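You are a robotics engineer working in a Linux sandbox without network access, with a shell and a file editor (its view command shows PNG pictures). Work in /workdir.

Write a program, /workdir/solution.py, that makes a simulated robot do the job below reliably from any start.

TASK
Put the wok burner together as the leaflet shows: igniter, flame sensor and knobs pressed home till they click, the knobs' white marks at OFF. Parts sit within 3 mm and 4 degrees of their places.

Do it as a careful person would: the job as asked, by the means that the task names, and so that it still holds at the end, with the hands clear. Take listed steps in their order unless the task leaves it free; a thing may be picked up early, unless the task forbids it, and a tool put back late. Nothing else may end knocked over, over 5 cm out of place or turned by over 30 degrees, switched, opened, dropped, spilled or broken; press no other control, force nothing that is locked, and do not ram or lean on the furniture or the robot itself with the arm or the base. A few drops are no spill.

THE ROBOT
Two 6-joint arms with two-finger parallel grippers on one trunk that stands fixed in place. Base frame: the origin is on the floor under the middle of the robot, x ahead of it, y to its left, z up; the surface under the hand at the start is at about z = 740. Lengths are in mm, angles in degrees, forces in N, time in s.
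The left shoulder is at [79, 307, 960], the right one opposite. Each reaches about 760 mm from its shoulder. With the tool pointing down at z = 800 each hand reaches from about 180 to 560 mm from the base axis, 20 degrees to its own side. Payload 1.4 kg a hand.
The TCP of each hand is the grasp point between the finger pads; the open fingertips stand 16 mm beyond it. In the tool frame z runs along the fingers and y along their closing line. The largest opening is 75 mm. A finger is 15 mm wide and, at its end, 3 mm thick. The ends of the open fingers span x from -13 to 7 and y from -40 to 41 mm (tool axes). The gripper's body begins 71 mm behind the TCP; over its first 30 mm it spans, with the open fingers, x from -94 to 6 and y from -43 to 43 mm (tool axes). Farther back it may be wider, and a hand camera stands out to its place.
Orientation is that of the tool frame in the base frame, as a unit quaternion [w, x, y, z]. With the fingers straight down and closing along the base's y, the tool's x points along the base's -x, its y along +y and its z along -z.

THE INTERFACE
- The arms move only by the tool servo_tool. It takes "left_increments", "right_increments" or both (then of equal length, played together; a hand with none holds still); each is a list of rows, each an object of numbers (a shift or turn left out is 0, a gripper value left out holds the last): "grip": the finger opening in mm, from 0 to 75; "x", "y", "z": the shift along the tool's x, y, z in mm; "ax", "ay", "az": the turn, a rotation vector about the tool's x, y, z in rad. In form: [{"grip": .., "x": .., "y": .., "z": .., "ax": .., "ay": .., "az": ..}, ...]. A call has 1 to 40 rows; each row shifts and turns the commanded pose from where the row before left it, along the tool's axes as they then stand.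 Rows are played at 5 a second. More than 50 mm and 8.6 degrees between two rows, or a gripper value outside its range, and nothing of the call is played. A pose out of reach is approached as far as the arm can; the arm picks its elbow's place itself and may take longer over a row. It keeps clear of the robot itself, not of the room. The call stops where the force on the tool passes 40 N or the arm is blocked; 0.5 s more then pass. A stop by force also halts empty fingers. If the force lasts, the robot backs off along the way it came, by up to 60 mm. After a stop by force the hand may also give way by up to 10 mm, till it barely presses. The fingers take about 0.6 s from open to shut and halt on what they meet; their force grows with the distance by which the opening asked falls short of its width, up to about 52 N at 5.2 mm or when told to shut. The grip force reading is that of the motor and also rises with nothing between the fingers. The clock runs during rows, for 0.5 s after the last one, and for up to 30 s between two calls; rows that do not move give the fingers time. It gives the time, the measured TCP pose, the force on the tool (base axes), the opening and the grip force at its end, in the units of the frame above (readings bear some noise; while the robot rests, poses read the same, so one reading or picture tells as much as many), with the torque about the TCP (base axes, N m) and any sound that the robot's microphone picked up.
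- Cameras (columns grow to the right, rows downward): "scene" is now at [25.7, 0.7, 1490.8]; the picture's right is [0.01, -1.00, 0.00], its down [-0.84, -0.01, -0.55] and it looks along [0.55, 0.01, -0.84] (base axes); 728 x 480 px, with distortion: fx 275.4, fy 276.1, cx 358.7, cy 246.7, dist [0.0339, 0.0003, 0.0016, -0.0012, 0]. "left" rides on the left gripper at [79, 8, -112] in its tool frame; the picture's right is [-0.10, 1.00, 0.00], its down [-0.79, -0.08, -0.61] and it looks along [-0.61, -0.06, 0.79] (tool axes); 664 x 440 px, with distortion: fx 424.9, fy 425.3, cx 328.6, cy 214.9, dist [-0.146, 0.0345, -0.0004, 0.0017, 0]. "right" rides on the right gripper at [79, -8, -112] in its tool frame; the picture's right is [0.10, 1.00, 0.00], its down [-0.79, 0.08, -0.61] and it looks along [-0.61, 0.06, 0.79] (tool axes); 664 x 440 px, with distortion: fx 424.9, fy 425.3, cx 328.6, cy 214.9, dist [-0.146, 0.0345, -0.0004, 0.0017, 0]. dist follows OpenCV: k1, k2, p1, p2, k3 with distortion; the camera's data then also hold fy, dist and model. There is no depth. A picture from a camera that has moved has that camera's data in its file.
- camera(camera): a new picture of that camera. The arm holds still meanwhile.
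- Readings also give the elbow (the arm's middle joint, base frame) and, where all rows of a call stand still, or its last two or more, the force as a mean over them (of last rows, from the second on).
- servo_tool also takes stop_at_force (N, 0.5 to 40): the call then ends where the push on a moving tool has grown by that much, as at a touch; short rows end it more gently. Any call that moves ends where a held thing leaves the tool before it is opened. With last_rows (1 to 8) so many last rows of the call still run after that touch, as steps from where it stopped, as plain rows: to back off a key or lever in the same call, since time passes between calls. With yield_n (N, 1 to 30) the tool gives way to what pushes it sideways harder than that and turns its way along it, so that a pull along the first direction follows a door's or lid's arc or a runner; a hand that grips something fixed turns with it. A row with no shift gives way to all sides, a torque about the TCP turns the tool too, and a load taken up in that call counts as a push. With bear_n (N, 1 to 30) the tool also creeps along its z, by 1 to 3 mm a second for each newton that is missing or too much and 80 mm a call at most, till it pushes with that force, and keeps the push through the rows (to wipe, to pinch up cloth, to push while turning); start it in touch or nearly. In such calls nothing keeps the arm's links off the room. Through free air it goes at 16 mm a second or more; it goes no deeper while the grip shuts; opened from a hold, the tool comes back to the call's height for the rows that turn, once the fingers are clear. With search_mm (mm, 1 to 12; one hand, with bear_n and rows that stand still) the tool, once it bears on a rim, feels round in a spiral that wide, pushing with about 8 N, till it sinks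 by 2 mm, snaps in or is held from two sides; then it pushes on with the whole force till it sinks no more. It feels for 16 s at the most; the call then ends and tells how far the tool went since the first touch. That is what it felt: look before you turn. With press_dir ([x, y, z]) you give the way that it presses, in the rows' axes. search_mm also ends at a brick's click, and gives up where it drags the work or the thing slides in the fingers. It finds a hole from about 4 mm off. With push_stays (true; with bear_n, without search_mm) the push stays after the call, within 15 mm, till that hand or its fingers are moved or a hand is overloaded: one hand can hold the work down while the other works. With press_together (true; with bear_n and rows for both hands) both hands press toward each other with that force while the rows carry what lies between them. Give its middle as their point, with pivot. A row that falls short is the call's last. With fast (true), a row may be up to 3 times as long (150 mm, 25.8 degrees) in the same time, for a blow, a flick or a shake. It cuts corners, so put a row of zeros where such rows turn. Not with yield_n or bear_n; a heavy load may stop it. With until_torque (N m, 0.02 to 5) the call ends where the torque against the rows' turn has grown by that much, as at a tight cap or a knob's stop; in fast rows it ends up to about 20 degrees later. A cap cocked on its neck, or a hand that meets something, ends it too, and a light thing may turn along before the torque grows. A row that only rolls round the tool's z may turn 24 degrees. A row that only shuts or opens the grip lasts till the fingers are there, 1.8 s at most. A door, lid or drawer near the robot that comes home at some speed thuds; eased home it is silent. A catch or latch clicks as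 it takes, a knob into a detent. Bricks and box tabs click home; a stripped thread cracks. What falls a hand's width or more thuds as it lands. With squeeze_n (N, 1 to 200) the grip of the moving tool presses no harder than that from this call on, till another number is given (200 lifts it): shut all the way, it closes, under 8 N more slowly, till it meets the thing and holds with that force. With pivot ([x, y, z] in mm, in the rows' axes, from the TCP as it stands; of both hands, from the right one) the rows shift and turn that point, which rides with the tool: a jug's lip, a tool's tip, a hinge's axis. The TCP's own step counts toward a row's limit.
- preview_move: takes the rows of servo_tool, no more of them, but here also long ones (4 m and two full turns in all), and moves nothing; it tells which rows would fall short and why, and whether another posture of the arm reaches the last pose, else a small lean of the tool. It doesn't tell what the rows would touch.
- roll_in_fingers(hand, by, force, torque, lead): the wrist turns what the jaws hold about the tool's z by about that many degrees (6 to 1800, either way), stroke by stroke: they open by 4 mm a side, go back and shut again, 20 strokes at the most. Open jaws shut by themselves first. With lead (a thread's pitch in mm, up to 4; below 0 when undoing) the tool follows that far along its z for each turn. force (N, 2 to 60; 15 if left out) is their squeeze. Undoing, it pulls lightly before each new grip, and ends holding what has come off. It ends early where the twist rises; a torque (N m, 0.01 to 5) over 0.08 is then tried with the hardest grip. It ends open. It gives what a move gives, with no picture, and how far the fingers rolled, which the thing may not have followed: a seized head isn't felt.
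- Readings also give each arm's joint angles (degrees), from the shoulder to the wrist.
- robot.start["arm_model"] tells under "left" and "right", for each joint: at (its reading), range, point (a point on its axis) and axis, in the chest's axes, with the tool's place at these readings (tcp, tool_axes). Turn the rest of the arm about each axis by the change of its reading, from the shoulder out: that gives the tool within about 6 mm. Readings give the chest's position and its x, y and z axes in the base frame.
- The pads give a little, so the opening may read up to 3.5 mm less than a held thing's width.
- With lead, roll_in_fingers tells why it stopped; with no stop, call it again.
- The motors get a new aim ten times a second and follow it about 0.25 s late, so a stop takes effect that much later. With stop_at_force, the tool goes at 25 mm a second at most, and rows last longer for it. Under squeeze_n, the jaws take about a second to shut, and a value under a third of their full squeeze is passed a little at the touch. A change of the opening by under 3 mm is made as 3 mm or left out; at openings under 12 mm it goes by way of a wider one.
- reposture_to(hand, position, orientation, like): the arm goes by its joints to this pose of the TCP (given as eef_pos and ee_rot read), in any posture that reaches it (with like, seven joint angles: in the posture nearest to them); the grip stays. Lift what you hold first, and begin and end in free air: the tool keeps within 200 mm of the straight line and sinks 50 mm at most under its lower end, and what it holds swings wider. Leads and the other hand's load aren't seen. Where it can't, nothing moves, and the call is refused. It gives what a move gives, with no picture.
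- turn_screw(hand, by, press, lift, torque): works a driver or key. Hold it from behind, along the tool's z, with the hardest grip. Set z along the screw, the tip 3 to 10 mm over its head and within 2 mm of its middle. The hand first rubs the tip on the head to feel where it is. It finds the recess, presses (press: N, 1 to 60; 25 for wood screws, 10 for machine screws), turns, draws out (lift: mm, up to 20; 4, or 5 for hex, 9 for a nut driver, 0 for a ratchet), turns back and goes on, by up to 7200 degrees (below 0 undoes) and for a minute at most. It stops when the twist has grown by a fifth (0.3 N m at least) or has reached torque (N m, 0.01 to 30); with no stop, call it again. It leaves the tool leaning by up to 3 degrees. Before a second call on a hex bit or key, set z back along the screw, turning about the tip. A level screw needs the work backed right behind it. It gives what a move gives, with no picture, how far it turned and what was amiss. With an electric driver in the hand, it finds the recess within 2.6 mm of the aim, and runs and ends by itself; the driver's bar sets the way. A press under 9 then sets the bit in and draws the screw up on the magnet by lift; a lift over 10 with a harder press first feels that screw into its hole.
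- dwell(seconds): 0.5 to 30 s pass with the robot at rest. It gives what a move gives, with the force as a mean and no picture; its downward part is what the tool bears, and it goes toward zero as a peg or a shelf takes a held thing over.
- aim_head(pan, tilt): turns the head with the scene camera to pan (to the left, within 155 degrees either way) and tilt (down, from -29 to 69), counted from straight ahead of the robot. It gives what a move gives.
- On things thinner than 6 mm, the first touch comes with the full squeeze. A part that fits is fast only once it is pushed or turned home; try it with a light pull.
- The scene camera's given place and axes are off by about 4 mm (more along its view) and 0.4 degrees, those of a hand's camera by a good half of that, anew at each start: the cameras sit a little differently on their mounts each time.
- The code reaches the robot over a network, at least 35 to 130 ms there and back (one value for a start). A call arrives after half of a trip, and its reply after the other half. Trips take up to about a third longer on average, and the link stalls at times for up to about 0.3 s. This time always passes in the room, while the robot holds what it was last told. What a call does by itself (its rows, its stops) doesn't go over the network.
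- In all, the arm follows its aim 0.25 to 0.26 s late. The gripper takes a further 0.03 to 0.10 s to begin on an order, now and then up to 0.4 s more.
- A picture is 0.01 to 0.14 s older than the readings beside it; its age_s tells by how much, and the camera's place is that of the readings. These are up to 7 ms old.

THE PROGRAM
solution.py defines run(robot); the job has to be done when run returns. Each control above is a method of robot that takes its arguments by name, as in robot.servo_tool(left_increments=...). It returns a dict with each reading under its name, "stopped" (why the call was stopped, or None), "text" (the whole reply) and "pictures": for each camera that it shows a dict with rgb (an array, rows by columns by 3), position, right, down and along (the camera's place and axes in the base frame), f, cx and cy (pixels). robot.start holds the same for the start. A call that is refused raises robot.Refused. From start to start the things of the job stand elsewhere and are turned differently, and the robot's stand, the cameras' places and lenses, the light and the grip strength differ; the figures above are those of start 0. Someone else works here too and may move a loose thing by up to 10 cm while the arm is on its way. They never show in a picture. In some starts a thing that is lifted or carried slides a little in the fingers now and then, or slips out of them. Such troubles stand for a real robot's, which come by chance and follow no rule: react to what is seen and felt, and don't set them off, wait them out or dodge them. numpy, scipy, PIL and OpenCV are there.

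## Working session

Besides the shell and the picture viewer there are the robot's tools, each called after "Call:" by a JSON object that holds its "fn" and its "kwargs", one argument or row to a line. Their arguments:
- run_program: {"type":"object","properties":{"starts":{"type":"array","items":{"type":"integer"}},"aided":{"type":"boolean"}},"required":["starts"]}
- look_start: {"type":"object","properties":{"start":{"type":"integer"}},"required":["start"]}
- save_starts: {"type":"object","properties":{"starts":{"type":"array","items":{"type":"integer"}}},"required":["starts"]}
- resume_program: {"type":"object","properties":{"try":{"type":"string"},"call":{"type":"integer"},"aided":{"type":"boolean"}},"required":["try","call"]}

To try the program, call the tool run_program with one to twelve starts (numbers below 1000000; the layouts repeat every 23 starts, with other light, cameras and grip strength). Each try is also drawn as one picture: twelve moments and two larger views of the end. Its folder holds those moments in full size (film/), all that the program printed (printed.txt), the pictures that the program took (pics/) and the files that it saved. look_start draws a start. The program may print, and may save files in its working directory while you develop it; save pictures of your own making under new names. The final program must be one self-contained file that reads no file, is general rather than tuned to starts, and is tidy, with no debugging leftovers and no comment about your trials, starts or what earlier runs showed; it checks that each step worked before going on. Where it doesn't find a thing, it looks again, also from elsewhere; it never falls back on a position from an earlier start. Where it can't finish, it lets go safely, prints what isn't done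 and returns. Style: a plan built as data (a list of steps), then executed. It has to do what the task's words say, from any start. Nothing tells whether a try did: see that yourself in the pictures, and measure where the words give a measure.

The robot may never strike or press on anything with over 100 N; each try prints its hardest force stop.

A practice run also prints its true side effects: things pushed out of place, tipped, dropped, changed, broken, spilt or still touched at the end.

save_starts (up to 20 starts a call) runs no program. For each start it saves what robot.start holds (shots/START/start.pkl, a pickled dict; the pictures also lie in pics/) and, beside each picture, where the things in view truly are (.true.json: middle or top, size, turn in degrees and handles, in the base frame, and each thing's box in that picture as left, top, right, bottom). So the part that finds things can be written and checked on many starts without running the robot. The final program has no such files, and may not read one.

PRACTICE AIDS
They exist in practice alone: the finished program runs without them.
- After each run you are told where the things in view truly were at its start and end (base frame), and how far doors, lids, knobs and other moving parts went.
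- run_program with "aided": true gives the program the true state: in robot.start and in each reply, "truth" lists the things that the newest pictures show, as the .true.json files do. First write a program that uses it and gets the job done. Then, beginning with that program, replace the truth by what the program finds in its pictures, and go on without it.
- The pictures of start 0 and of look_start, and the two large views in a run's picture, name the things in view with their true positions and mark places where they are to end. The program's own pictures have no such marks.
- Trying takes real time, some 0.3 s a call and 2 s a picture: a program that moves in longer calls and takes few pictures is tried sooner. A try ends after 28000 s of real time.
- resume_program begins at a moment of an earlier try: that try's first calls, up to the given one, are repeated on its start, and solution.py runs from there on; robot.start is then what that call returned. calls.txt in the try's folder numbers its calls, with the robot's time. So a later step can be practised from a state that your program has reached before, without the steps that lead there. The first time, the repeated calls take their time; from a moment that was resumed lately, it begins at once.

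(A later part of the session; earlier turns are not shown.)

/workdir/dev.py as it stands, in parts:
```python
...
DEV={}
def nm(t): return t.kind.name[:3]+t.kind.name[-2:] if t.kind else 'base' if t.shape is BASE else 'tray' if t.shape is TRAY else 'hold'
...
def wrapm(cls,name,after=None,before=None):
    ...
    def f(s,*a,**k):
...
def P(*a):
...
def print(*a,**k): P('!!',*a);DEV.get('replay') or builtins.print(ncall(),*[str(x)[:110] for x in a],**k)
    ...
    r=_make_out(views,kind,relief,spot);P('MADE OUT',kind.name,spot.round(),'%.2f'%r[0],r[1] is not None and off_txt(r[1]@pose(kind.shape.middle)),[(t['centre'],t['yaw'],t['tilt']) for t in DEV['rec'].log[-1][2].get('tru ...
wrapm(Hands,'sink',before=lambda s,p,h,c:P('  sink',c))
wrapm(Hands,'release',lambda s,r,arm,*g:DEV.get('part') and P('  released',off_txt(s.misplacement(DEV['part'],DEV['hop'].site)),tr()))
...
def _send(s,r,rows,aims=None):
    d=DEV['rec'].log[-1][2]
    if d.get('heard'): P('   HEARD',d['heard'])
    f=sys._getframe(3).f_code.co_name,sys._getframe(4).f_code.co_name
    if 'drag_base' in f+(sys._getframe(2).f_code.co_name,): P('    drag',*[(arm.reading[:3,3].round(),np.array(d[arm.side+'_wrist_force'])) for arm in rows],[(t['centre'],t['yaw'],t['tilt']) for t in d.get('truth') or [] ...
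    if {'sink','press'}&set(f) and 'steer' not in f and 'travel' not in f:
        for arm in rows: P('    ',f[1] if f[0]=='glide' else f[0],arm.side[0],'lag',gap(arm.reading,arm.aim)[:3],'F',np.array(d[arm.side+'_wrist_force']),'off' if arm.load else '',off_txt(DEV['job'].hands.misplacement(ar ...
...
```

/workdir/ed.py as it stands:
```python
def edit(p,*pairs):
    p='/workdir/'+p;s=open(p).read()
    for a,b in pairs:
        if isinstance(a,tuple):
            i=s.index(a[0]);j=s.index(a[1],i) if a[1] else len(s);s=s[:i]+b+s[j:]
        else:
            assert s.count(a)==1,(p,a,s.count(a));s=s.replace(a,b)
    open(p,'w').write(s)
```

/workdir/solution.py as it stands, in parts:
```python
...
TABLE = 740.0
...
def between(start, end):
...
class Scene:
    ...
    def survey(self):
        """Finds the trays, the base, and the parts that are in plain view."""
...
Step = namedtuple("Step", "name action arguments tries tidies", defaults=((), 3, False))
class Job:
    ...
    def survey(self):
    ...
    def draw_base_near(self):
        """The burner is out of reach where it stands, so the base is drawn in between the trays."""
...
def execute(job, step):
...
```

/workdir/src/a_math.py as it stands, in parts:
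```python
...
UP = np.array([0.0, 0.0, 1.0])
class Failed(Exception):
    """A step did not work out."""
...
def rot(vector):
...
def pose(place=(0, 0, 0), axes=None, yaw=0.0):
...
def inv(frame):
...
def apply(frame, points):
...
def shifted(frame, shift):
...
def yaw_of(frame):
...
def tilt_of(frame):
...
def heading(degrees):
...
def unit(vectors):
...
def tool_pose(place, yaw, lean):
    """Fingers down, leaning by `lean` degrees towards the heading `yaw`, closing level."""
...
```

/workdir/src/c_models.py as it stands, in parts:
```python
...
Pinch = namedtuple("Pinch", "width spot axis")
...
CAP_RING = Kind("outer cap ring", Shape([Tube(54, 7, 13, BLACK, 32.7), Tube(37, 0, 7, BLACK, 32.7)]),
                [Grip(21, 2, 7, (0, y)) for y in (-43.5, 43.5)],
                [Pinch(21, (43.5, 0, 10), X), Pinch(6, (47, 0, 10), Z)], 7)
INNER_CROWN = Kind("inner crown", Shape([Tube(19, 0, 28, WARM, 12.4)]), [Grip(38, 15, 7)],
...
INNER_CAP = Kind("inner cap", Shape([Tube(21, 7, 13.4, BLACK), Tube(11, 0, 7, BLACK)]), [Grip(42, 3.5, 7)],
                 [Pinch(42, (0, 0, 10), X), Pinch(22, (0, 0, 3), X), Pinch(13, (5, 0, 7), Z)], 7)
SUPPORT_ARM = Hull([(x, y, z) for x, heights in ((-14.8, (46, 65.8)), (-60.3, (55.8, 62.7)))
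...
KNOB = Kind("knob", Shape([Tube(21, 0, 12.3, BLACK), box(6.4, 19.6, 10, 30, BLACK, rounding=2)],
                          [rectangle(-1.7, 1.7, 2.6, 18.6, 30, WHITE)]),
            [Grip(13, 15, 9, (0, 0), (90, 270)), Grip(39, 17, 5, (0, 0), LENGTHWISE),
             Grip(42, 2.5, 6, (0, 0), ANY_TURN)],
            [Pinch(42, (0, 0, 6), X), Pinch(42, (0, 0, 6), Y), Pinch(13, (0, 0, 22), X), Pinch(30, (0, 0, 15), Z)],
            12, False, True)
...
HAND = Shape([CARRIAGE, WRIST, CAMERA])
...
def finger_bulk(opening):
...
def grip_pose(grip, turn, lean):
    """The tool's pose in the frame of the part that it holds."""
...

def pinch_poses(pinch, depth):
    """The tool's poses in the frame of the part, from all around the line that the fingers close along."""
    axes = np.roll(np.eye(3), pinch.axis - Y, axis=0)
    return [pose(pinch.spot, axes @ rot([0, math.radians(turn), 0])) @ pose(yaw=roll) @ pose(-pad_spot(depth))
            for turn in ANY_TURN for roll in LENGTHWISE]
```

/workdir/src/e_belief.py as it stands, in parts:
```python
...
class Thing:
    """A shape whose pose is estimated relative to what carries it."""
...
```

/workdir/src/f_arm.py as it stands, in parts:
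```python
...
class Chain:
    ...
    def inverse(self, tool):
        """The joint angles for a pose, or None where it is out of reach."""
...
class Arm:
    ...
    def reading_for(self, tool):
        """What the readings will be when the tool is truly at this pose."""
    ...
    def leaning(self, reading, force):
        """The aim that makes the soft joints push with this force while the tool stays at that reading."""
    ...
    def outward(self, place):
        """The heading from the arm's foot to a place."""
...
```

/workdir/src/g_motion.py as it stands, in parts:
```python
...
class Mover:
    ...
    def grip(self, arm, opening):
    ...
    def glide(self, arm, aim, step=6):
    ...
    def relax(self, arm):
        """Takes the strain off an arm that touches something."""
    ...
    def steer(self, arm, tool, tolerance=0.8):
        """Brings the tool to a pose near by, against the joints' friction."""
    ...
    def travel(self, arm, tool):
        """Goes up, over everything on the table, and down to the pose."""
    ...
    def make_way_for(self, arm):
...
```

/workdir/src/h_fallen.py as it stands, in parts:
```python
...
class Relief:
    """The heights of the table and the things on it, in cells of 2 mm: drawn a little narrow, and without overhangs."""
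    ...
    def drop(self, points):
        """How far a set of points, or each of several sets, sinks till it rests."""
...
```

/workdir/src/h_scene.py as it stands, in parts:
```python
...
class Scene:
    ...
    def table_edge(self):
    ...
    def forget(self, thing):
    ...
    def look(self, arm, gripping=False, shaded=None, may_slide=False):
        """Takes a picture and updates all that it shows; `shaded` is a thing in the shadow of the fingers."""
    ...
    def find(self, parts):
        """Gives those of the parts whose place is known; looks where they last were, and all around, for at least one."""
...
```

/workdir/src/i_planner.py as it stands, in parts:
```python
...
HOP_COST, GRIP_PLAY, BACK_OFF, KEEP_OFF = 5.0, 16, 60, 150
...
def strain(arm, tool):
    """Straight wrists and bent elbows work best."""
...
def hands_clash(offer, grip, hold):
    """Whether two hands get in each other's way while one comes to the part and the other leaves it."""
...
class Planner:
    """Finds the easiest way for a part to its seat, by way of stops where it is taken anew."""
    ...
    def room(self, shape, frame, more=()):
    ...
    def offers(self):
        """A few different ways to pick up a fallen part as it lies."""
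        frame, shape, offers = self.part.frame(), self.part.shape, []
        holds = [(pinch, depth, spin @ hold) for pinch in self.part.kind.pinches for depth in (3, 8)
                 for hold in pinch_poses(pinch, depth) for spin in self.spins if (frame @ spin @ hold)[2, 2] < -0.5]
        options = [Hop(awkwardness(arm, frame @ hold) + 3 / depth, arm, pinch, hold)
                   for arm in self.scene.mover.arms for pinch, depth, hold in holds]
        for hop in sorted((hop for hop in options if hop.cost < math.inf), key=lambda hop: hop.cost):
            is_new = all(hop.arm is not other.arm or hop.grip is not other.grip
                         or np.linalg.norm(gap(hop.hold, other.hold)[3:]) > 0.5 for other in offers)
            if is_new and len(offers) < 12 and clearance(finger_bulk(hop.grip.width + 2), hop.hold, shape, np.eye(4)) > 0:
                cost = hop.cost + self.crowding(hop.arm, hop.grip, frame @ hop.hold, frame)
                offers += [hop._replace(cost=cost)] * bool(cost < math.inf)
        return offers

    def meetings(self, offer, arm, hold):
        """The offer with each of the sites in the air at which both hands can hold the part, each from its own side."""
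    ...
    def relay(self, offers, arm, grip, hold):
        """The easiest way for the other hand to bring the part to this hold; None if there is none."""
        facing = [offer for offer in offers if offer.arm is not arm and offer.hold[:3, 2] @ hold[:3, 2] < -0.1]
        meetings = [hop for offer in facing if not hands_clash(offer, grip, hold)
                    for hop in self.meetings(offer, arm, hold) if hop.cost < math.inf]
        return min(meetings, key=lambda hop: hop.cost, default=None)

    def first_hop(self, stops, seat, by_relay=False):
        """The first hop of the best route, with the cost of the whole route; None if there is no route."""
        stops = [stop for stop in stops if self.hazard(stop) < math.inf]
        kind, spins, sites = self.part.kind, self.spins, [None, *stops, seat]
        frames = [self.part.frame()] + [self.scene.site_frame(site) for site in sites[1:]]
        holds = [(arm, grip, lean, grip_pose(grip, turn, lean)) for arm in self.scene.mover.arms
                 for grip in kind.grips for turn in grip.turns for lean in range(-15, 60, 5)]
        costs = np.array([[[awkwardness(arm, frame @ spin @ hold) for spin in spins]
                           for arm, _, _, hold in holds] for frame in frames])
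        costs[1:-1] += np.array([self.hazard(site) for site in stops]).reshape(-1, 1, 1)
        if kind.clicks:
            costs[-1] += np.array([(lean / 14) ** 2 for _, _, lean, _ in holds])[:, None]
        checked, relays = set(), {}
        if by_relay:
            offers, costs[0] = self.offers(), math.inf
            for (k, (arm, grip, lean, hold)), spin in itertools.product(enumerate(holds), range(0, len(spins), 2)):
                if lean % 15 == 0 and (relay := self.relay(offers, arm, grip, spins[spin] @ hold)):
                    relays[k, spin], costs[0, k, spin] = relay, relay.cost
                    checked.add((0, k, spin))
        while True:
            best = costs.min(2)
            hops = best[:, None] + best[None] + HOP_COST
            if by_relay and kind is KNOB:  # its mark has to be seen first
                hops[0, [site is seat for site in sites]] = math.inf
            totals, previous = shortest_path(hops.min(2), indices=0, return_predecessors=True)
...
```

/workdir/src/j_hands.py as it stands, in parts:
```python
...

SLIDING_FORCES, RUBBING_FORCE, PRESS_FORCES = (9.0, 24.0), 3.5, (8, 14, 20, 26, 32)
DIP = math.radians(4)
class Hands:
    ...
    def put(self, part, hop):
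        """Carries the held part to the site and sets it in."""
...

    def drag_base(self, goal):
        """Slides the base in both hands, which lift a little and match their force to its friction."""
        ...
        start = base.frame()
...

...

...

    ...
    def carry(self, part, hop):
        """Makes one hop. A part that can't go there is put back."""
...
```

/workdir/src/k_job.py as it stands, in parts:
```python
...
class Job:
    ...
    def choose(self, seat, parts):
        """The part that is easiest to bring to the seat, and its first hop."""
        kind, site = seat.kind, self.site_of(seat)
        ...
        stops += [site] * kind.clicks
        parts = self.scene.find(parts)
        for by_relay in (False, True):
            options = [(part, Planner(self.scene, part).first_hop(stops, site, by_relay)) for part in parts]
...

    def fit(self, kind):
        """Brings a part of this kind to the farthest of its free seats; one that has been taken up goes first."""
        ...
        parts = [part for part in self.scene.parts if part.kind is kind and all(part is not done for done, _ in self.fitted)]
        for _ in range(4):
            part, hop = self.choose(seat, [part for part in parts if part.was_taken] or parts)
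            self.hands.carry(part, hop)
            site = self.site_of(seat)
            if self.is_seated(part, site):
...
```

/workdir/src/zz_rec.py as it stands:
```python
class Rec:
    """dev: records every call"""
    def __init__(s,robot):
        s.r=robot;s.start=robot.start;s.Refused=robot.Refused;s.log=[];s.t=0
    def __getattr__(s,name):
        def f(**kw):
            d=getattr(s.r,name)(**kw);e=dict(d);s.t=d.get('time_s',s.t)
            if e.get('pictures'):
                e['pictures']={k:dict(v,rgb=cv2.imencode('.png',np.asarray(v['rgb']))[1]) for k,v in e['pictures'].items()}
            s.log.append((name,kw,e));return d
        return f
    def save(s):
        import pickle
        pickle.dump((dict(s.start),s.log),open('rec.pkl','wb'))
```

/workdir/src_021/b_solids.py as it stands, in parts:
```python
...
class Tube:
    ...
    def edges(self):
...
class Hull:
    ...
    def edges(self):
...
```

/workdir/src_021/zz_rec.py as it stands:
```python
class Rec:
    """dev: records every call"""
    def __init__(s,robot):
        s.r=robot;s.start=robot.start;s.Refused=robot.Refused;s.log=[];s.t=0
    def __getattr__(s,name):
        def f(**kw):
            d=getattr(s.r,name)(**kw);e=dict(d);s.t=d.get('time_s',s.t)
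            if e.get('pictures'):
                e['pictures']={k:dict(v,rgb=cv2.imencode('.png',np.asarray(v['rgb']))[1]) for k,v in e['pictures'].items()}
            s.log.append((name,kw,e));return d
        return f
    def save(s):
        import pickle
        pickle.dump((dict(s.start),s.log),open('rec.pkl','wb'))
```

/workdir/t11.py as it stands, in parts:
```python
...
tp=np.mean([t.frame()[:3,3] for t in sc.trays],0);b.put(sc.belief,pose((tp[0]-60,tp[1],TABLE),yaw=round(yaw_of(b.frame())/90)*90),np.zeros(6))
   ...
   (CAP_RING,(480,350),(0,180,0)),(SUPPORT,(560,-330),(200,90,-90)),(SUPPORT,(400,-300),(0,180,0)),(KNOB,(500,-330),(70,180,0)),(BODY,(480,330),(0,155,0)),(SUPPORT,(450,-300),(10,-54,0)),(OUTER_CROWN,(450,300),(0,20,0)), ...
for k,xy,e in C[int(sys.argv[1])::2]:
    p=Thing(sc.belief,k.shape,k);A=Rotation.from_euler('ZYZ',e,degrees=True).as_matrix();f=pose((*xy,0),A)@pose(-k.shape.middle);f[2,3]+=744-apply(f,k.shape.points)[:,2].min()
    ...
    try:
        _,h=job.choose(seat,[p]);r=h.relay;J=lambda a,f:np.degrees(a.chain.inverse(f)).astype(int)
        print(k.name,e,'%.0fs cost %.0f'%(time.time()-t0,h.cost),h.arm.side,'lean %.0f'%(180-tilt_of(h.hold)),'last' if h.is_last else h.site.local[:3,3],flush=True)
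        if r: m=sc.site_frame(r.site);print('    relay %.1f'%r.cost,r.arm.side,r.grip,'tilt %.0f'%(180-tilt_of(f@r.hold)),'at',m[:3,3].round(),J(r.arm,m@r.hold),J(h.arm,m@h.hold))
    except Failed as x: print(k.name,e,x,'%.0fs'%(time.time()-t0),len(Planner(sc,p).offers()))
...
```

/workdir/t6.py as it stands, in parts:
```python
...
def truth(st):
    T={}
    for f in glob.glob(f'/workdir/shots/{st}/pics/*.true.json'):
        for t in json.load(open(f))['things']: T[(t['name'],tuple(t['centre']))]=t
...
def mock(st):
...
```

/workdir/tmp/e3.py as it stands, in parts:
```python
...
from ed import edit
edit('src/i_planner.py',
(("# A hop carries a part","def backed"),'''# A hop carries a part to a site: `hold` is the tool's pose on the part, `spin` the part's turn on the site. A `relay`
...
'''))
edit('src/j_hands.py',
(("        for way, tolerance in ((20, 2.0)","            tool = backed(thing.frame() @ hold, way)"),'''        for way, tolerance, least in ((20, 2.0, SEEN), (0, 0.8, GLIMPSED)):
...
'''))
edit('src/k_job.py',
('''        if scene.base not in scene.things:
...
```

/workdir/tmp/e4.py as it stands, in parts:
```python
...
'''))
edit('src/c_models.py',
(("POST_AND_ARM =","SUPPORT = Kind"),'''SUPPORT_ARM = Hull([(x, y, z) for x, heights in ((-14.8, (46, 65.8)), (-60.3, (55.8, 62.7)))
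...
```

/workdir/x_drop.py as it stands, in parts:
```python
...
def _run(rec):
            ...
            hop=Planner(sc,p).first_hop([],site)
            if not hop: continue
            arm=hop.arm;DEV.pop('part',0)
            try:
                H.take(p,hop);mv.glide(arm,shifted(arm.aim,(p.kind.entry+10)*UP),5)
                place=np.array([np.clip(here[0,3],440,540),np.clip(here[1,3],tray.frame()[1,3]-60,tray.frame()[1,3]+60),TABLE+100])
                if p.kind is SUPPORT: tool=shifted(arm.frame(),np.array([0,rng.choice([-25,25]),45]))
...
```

```bash
cd /workdir && cat > tmp/e7.py <<'E'
import sys;sys.path.insert(0,'/workdir')
from ed import edit
edit('src/c_models.py',("Pinch(21, (43.5, 0, 10), X)","Pinch(21, (43.5, 0, 8.5), X)"),("Pinch(42, (0, 0, 10), X), Pinch(22","Pinch(42, (0, 0, 9), X), Pinch(22"))
edit('src/i_planner.py',
("offer.hold[:3, 2] @ hold[:3, 2] < -0.1]","offer.hold[:3, 2] @ hold[:3, 2] < 0.3]"),
("relays[k, spin], costs[0, k, spin] = relay, relay.cost","relays[k, spin], costs[0, k, spin] = relay, relay.cost + HOP_COST"),
('''    def first_hop(self, stops, seat, by_relay=False):''','''    def drag(self):
        """How shut fingertips can drag the part, towards the arm if that way is free: the arm, their hold, and the way."""
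        frame, shape, tips = self.part.frame(), self.part.shape, finger_bulk(0).points
        spot = apply(frame, shape.solids[0].edges()[:, :3].mean(0))
        spot[2] -= Relief([self.part]).drop(spot[None])
        options = []
        for arm, lean, roll in itertools.product(self.scene.mover.arms, range(0, 75, 3), (0, -25, 25, -50, 50)):
            tool = tool_pose((0, 0, 0), arm.outward(spot), lean) @ pose(yaw=roll)
            tool[:3, 3] = spot - min(apply(tool, tips), key=lambda point: point[2])
            effort = sum(strain(arm, arm.reading_for(shifted(tool, rise * UP))) for rise in (0, 15)) + (lean / 30) ** 2
            options += [(effort + abs(turn) / 10 - length / 10, arm, tool, -length * heading(arm.outward(spot) + turn))
                        for turn in range(-160, 180, 40) for length in (40, 75) if effort < math.inf]
        for _, arm, tool, way in sorted(options, key=lambda option: option[0]):
            if (spot + way)[0] > self.scene.table_edge() + 70 and strain(arm, shifted(tool, way)) < math.inf and all(
                    self.room(HAND, shifted(tool, share * way)) > 8
                    and self.room(shape, shifted(frame, share * way + 3 * UP)) > -4 * (1 - share) for share in (0.1, 0.5, 1)):
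                return arm, inv(frame) @ tool, way
        raise Failed("no hand can get at it")

    def first_hop(self, stops, seat, by_relay=False):'''))
edit('src/j_hands.py',
("SLIDING_FORCES, RUBBING_FORCE, PRESS_FORCES = (9.0, 24.0), 3.5, (8, 14, 20, 26, 32)","SLIDING_FORCES, RUBBING_FORCE, DRAGGING_FORCE, PRESS_FORCES = (9.0, 24.0), 3.5, 4.0, (8, 14, 20, 26, 32)"),
('''    def drag_base(self, goal):''','''    def draw_nearer(self, part):
        """Drags a loose part that no hand can take, with the shut fingertips on top of it."""
        try:
            if part.shape is part.kind.stored:
                raise Failed("no hand can take it")
            arm, hold, way = Planner(self.scene, part).drag()
            self.mover.make_way_for(arm)
            self.mover.grip(arm, 0)
            self.mover.travel(arm, shifted(part.frame() @ hold, 30 * UP))
            self.scene.look(arm)
            tool, part.was_taken = part.frame() @ hold, True
            self.mover.steer(arm, shifted(tool, 10 * UP), 2.5)
            for share, pull in ((0, 0), (1, 0.5)):
                force = DRAGGING_FORCE * (pull * unit(way) - UP)
                self.mover.glide(arm, arm.leaning(arm.reading_for(shifted(tool, share * way)), force), 4)
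            part.put(self.scene.belief, shifted(part.frame(), way), np.zeros(6))
            self.mover.relax(arm)
            self.mover.glide(arm, shifted(arm.aim, 30 * UP), 8)
        finally:
            self.scene.forget(part)

    def drag_base(self, goal):'''))
edit('src/k_job.py',
('''"""The part that is easiest to bring to the seat, and its first hop."""''','''"""The part that is easiest to bring to the seat, and its first hop if it has one."""'''),
(("        parts = self.scene.find(parts)\n","    def fit("),'''        options = [(part, Planner(self.scene, part).first_hop(stops, site, by_relay)) for part in self.scene.find(parts)
                   for by_relay in {False, tilt_of(part.frame()) > 10}]
        return min(options, key=lambda option: option[1].cost if option[1] else math.inf)

'''),
("        for _ in range(4):\n            part, hop","        for _ in range(5):\n            part, hop"),
("            self.hands.carry(part, hop)\n","            if not hop:\n                self.hands.draw_nearer(part)\n                continue\n            self.hands.carry(part, hop)\n"))
edit('t11.py',("job.choose(seat,[p]);r=h.relay","job.choose(seat,[p])\n        if not h: print(k.name,e,'drag',Planner(sc,p).drag()[2]);sc.things.remove(p);continue\n        r=h.relay"))
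edit('dev.py',("wrapm(Hands,'sink',","wrapm(Planner,'drag',lambda s,r:(DEV.update(part=s.part),P('DRAG',nm(s.part),s.part.frame()[:3,3].round(),r[0].side,'tilt %.0f'%(180-tilt_of(s.part.frame()@r[1])),r[2].round())))\nwrapm(Hands,'sink',"),
("if {'sink','press'}&set(f)","if {'sink','press','draw_nearer'}&set(f)"))
E
python tmp/e7.py; (timeout 570 python t11.py 0 > tmp/o1.txt 2>&1) & timeout 570 python t11.py 1 | grep -v relay; wait; grep -v relay tmp/o1.txt
python - <<'E'
from t6 import *
sc=mock(0);sc.things=[t for t in sc.things if t.kind in (None,KNOB)]
for p in sc.things:
    if p.kind is KNOB and p.frame()[0,3]>700:
        t0=time.time();a,h,w=Planner(sc,p).drag();t=p.frame()@h;print(p.frame()[:3,3],yaw_of(p.frame()),a.side,w,180-tilt_of(t),np.degrees(a.chain.inverse(t)),Planner(sc,p).room(HAND,t),time.time()-t0)
E
```

```text
pan support (30, 90, 90) 2s cost 21 left lean 15 [-74.25 -44.25  70.  ]
inner crown (100, 90, 0) 2s cost 15 right lean 15 last
outer cap ring (0, 180, 0) drag [-74.47  -8.86  -0.  ]
pan support (0, 180, 0) 4s cost 17 left lean 45 last
burner body (0, 155, 0) drag [-74.81  -5.4   -0.  ]
outer crown (0, 20, 0) 2s cost 7 left lean 20 last
inner cap (0, 180, 0) 5s cost 18 right lean 45 last
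igniter (50, 90, 0) 2s cost 14 left lean 15 last
knob (20, 128, 0) 11s cost 21 left lean 15 [-108.   30.   70.]
pan support (200, 90, -90) drag [-74.99   1.31  -0.  ]
knob (70, 180, 0) 14s cost 26 left lean 0 [-108.   30.   70.]
pan support (10, -54, 0) 2s cost 16 right lean 5 last
flame sensor (170, 90, 0) 1s cost 24 left lean 45 [72. 30. 70.]Traceback (most recent call last):
  File "<stdin>", line 5, in <module>
  File "/workdir/src/i_planner.py", line 129, in drag
    raise Failed("no hand can get at it")
off.Failed: no hand can get at it
```

```bash
cd /workdir && python - <<'E'
from t6 import *
sc=mock(0);sc.things=[t for t in sc.things if t.kind in (None,KNOB)];arm=sc.mover.arms[1]
p=[p for p in sc.things if p.kind is KNOB and p.frame()[0,3]>700][0];f=p.frame();print(f[:3,3],yaw_of(f));pl=Planner(sc,p)
spot=f[:3,3]+(0,0,30);tips=finger_bulk(0).points
for lean in (54,57,60,63,66,69,72):
    o=[]
    for roll in (0,25,50,-50,75,90):
        tool=tool_pose((0,0,0),arm.outward(spot),lean)@pose(yaw=roll);tool[:3,3]=spot-min(apply(tool,tips),key=lambda q:q[2])
        j=arm.chain.inverse(tool);o.append('r%d e%s room%.0f'%(roll,'--' if j is None else '%.0f'%math.degrees(j[2]),pl.room(HAND,tool)))
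    print(lean,o)
print(Relief([p]).drop(apply(f,[(0,0,6.15)])))
sc=mock(1);sc.things=[t for t in sc.things if not t.kind];k=CAP_RING
p=Thing(sc.belief,k.shape,k);p.put(sc.belief,pose((480,350,757),rot([0,math.pi,0])),np.zeros(6));pl=Planner(sc,p);O=pl.offers();print([(o.arm.side,o.grip.width,round(o.cost,1)) for o in O])
a=sc.mover.arms[1]
for lean in (0,15,30,45):
  for sp in pl.spins[::4]:
    h=sp@grip_pose(k.grips[0],0,lean);print(lean,[(int(hands_clash(o,k.grips[0],h)),sum(m.cost<1e9 for m in pl.meetings(o,a,h))) for o in O[:4]],end='; ')
E
```

```text
[ 787. -281.  740.] 121.0
54 ['r0 e-- room11', 'r25 e-- room10', 'r50 e-- room-1', 'r-50 e-- room-8', 'r75 e28 room-1', 'r90 e38 room3']
57 ['r0 e-- room7', 'r25 e-- room4', 'r50 e26 room-4', 'r-50 e26 room-9', 'r75 e38 room-2', 'r90 e44 room-3']
60 ['r0 e29 room-1', 'r25 e31 room-2', 'r50 e37 room-5', 'r-50 e37 room-12', 'r75 e44 room-5', 'r90 e49 room-8']
63 ['r0 e39 room-8', 'r25 e41 room-7', 'r50 e44 room-5', 'r-50 e44 room-13', 'r75 e49 room-6', 'r90 e52 room-11']
66 ['r0 e46 room-13', 'r25 e47 room-13', 'r50 e48 room-5', 'r-50 e48 room-16', 'r75 e52 room-8', 'r90 e55 room-15']
69 ['r0 e51 room-20', 'r25 e51 room-21', 'r50 e52 room-10', 'r-50 e52 room-18', 'r75 e54 room-9', 'r90 e56 room-13']
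72 ['r0 e55 room-29', 'r25 e55 room-30', 'r50 e55 room-15', 'r-50 e55 room-19', 'r75 e56 room-11', 'r90 e57 room-15']
-23.850000000000023
[]
0 []; 0 []; 0 []; 0 []; 0 []; 0 []; 15 []; 15 []; 15 []; 15 []; 15 []; 15 []; 30 []; 30 []; 30 []; 30 []; 30 []; 30 []; 45 []; 45 []; 45 []; 45 []; 45 []; 45 []; 
```

```bash
cd /workdir && cat > tmp/e8.py <<'E'
import sys;sys.path.insert(0,'/workdir')
from ed import edit
edit('src/i_planner.py',("finger_bulk(hop.grip.width + 2)","finger_bulk(hop.grip.width + 8)"),("range(0, 75, 3), (0, -25, 25, -50, 50))","range(0, 70, 2), range(-105, 120, 15))"),
("self.room(HAND, shifted(tool, share * way)) > 8","self.room(HAND, shifted(tool, share * way)) > 6"))
E
python tmp/e8.py; python - <<'E'
from t6 import *
sc=mock(0);sc.things=[t for t in sc.things if t.kind is None or t.frame()[0,3]>700];arm=sc.mover.arms[1]
p=[p for p in sc.things if p.kind is KNOB][0];f=p.frame();pl=Planner(sc,p)
spot=f[:3,3]+(0,0,30);tips=finger_bulk(0).points
for lean in (42,45,48,51,54):
    o=[]
    for roll in (75,90,105,-75,-90,-105):
        tool=tool_pose((0,0,0),arm.outward(spot),lean)@pose(yaw=roll);tool[:3,3]=spot-min(apply(tool,tips),key=lambda q:q[2])
        j=arm.chain.inverse(tool);o.append('r%d e%s room%.0f'%(roll,'--' if j is None else '%.0f'%math.degrees(j[2]),pl.room(HAND,tool)))
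    print(lean,o)
t0=time.time();a,h,w=Planner(sc,p).drag();t=p.frame()@h;print(a.side,w,180-tilt_of(t),np.degrees(a.chain.inverse(t)),Planner(sc,p).room(HAND,t),time.time()-t0)
E
sed -i 's/C\[int(sys.argv\[1\])::2\]/eval("C["+sys.argv[1]+"]")/' t11.py; python t11.py 5:7
```

```text
42 ['r75 e-- room12', 'r90 e-- room18', 'r105 e-- room24', 'r-75 e-- room-15', 'r-90 e-- room-14', 'r-105 e-- room-8']
45 ['r75 e-- room9', 'r90 e-- room13', 'r105 e-- room18', 'r-75 e-- room-19', 'r-90 e-- room-14', 'r-105 e-- room-9']
48 ['r75 e-- room6', 'r90 e-- room10', 'r105 e26 room12', 'r-75 e-- room-22', 'r-90 e-- room-15', 'r-105 e26 room-10']
51 ['r75 e-- room2', 'r90 e28 room8', 'r105 e37 room7', 'r-75 e-- room-26', 'r-90 e28 room-15', 'r-105 e37 room-12']
54 ['r75 e28 room-1', 'r90 e38 room3', 'r105 e43 room1', 'r-75 e28 room-27', 'r-90 e38 room-15', 'r-105 e43 room-12']
right [-11.09 -74.18  -0.  ] 50.0 [ -2.35  83.77  34.02  12.28  87.06 102.53] 8.495373155613265 2.1279869079589844
outer cap ring (0, 180, 0) 8s cost 18 right lean 45 last
    relay 5.7 left Pinch(width=21, spot=(43.5, 0, 8.5), axis=0) tilt 0 at [430.   0. 978.] [ 27   9 117  -8  43   4] [ 15  26 109  -9  33 114]
pan support (200, 90, -90) drag [-74.99   1.31  -0.  ]
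```

```bash
cd /workdir && cat > tmp/e9.py <<'E'
import sys;sys.path.insert(0,'/workdir')
from ed import edit
edit('src/i_planner.py',
(("    def drag(self):","    def first_hop("),'''    def drag(self):
        """How shut fingertips can drag the part, best towards the arm: the arm, its first and last hold, and the way."""
        frame, shape, options = self.part.frame(), self.part.shape, []
        spot = apply(frame, shape.solids[0].edges()[:, :3].mean(0))
        spot[2] -= Relief([self.part]).drop(spot[None])
        for arm, lean, roll in itertools.product(self.scene.mover.arms, range(0, 70, 2), range(-105, 120, 15)):
            start, end = (touch_pose(spot, arm.outward(spot), share * lean, roll) for share in (1, 0.75))
            effort = sum(strain(arm, arm.reading_for(shifted(start, rise * UP))) for rise in (0, 15)) + (lean / 30) ** 2
            options += [(effort + abs(turn) / 5 - length / 10, arm, start, end, -length * heading(arm.outward(spot) + turn))
                        for turn in range(-160, 180, 40) for length in (40, 75) if effort < math.inf]
        for _, arm, start, end, way in sorted(options, key=lambda option: option[0]):
            tool_at = between(start, shifted(end, way))
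            if (spot + way)[0] > self.scene.table_edge() + 70 and strain(arm, tool_at(1)) < math.inf and all(
                    self.room(HAND, tool_at(share)) > 6
                    and self.room(shape, shifted(frame, share * way + 3 * UP)) > -4 * (1 - share) for share in (0, 0.3, 0.6, 1)):
                return arm, inv(frame) @ start, inv(frame) @ tool_at(1), way
        raise Failed("no hand can get at it")

'''))
edit('src/c_models.py',("def pinch_poses(",'''def touch_pose(spot, yaw, lean, roll):
    """The tool's pose with the lowest point of the shut fingers on the spot."""
    tool = tool_pose((0, 0, 0), yaw, lean) @ pose(yaw=roll)
    tips = apply(tool, finger_bulk(0).points)
    return shifted(tool, spot - tips[tips[:, 2].argmin()])


def pinch_poses('''))
edit('src/j_hands.py',
(("            arm, hold, way = Planner","            part.put(self.scene.belief"),'''            arm, first, last, way = Planner(self.scene, part).drag()
            self.mover.make_way_for(arm)
            self.mover.grip(arm, 0)
            self.mover.travel(arm, shifted(part.frame() @ first, 30 * UP))
            self.scene.look(arm)
            self.mover.steer(arm, shifted(part.frame() @ first, 10 * UP), 2.5)
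            part.was_taken = True
            for hold, push in ((first, -UP), (last, 0.5 * unit(way) - UP)):
                self.mover.glide(arm, arm.leaning(arm.reading_for(part.frame() @ hold), DRAGGING_FORCE * push), 4)
'''))
edit('dev.py',("r[2].round())))","r[3].round())))"))
edit('t11.py',("drag()[2]","drag()[3]"))
E
python tmp/e9.py; python - <<'E'
from t6 import *
sc=mock(0);sc.things=[t for t in sc.things if t.kind is None or t.frame()[0,3]>700];arm=sc.mover.arms[1]
b=sc.base;tp=np.mean([t.frame()[:3,3] for t in sc.trays],0);b.put(sc.belief,pose((tp[0]-60,tp[1],TABLE),yaw=-90),np.zeros(6))
p=[p for p in sc.things if p.kind is KNOB][0];f=p.frame();pl=Planner(sc,p)
t0=time.time();a,h,h2,w=Planner(sc,p).drag();t=p.frame()@h;print(a.side,w,180-tilt_of(t),np.degrees(a.chain.inverse(t)),Planner(sc,p).room(HAND,t),time.time()-t0)
E
bash mk.sh; cat > x_knob.py <<'E'

def _run(rec):
    job=Job(rec);job.survey();job.draw_base_near()
    for _ in range(2): execute(job,Step('knob',job.fit,(KNOB,),3))
E
cat x_knob.py >> solution.py
```

```text
right [-74.97  -1.96  -0.  ] 63.999999999999986 [ -2.81  79.73  47.6  -11.27  86.13  58.11] 8.572391260473243 1.1028437614440918
```

```bash
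cd /workdir && ls && wc -l src/*.py && cat mk.sh && cat x_knob.py && tail -30 solution.py
```

```text
ba0.py
dev.py
dev_survey.py
e1.py
e2.py
ed.py
ev.py
kin.py
lib0.py
meas.py
meas2.py
mk.sh
mkres.py
off.py
ov.py
pics
pl.sh
rp.py
runs
sh.sh
shots
solution.py
src
src_021
start0
states
t1.py
t10.py
t11.py
t2.py
t3.py
t4.py
t5.py
t6.py
t7.py
t8.py
t9.py
tmp
tools.py
tr.py
x1.py
x_drop.py
x_knob.py
xlib.py
   85 src/a_math.py
  179 src/b_solids.py
  140 src/c_models.py
  135 src/d_picture.py
  116 src/e_belief.py
  149 src/f_arm.py
  132 src/g_motion.py
  114 src/h_fallen.py
  249 src/h_scene.py
  173 src/i_planner.py
  272 src/j_hands.py
  109 src/k_job.py
   14 src/zz_rec.py
 1867 total
cat src/[a-y]_*.py src/zz_rec.py dev.py > solution.py; python -m pyflakes solution.py 2>/dev/null | head; python -c "exec(open('solution.py').read())"

def _run(rec):
    job=Job(rec);job.survey();job.draw_base_near()
    for _ in range(2): execute(job,Step('knob',job.fit,(KNOB,),3))
            ids[id(v.shape)]=(n,'shape')
            if v.stored: ids[id(v.stored)]=(n,'stored')
    for k,s in enumerate(SEATS): ids[id(s)]=('SEATS',k)
    ids[id(DEV['rec'])]=('robot',)
    class Pk(pickle.Pickler):
        def persistent_id(s,o): return ids.get(id(o))
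    f=io.BytesIO();Pk(f).dump(obj);return zlib.compress(f.getvalue())
def loads(b):
    G=globals()
    class U(pickle.Unpickler):
        def persistent_load(s,p):
            if p[0]=='robot': return DEV['rec']
            return G[p[0]] if len(p)==1 else G[p[0]][p[1]] if isinstance(p[1],int) else getattr(G[p[0]],p[1])
    return U(io.BytesIO(zlib.decompress(b))).load()
def ncall(): return len(DEV['rec'].log)+DEV.get('call0',0)
def keep(job,*a):
    open(DEV.get('dir','.')+'/job_%04d.pkl'%ncall(),'wb').write(dumps((job,ncall())))
wrapm(Job,'fit',before=keep);wrapm(Job,'put_base_back',before=keep)
_run=run
def run(robot):
    rec=DEV['rec']=robot if DEV.get('replay') else Rec(robot)
    try: _run(rec)
    except Exception: traceback.print_exc(file=sys.stdout)
    if not DEV.get('replay') and 'truth' in rec.start: rec.camera(camera='scene')
    P('END',[nm(p) for p,_ in DEV['job'].fitted])
    if not DEV.get('replay'): rec.save()

def _run(rec):
    job=Job(rec);job.survey();job.draw_base_near()
    for _ in range(2): execute(job,Step('knob',job.fit,(KNOB,),3))
```

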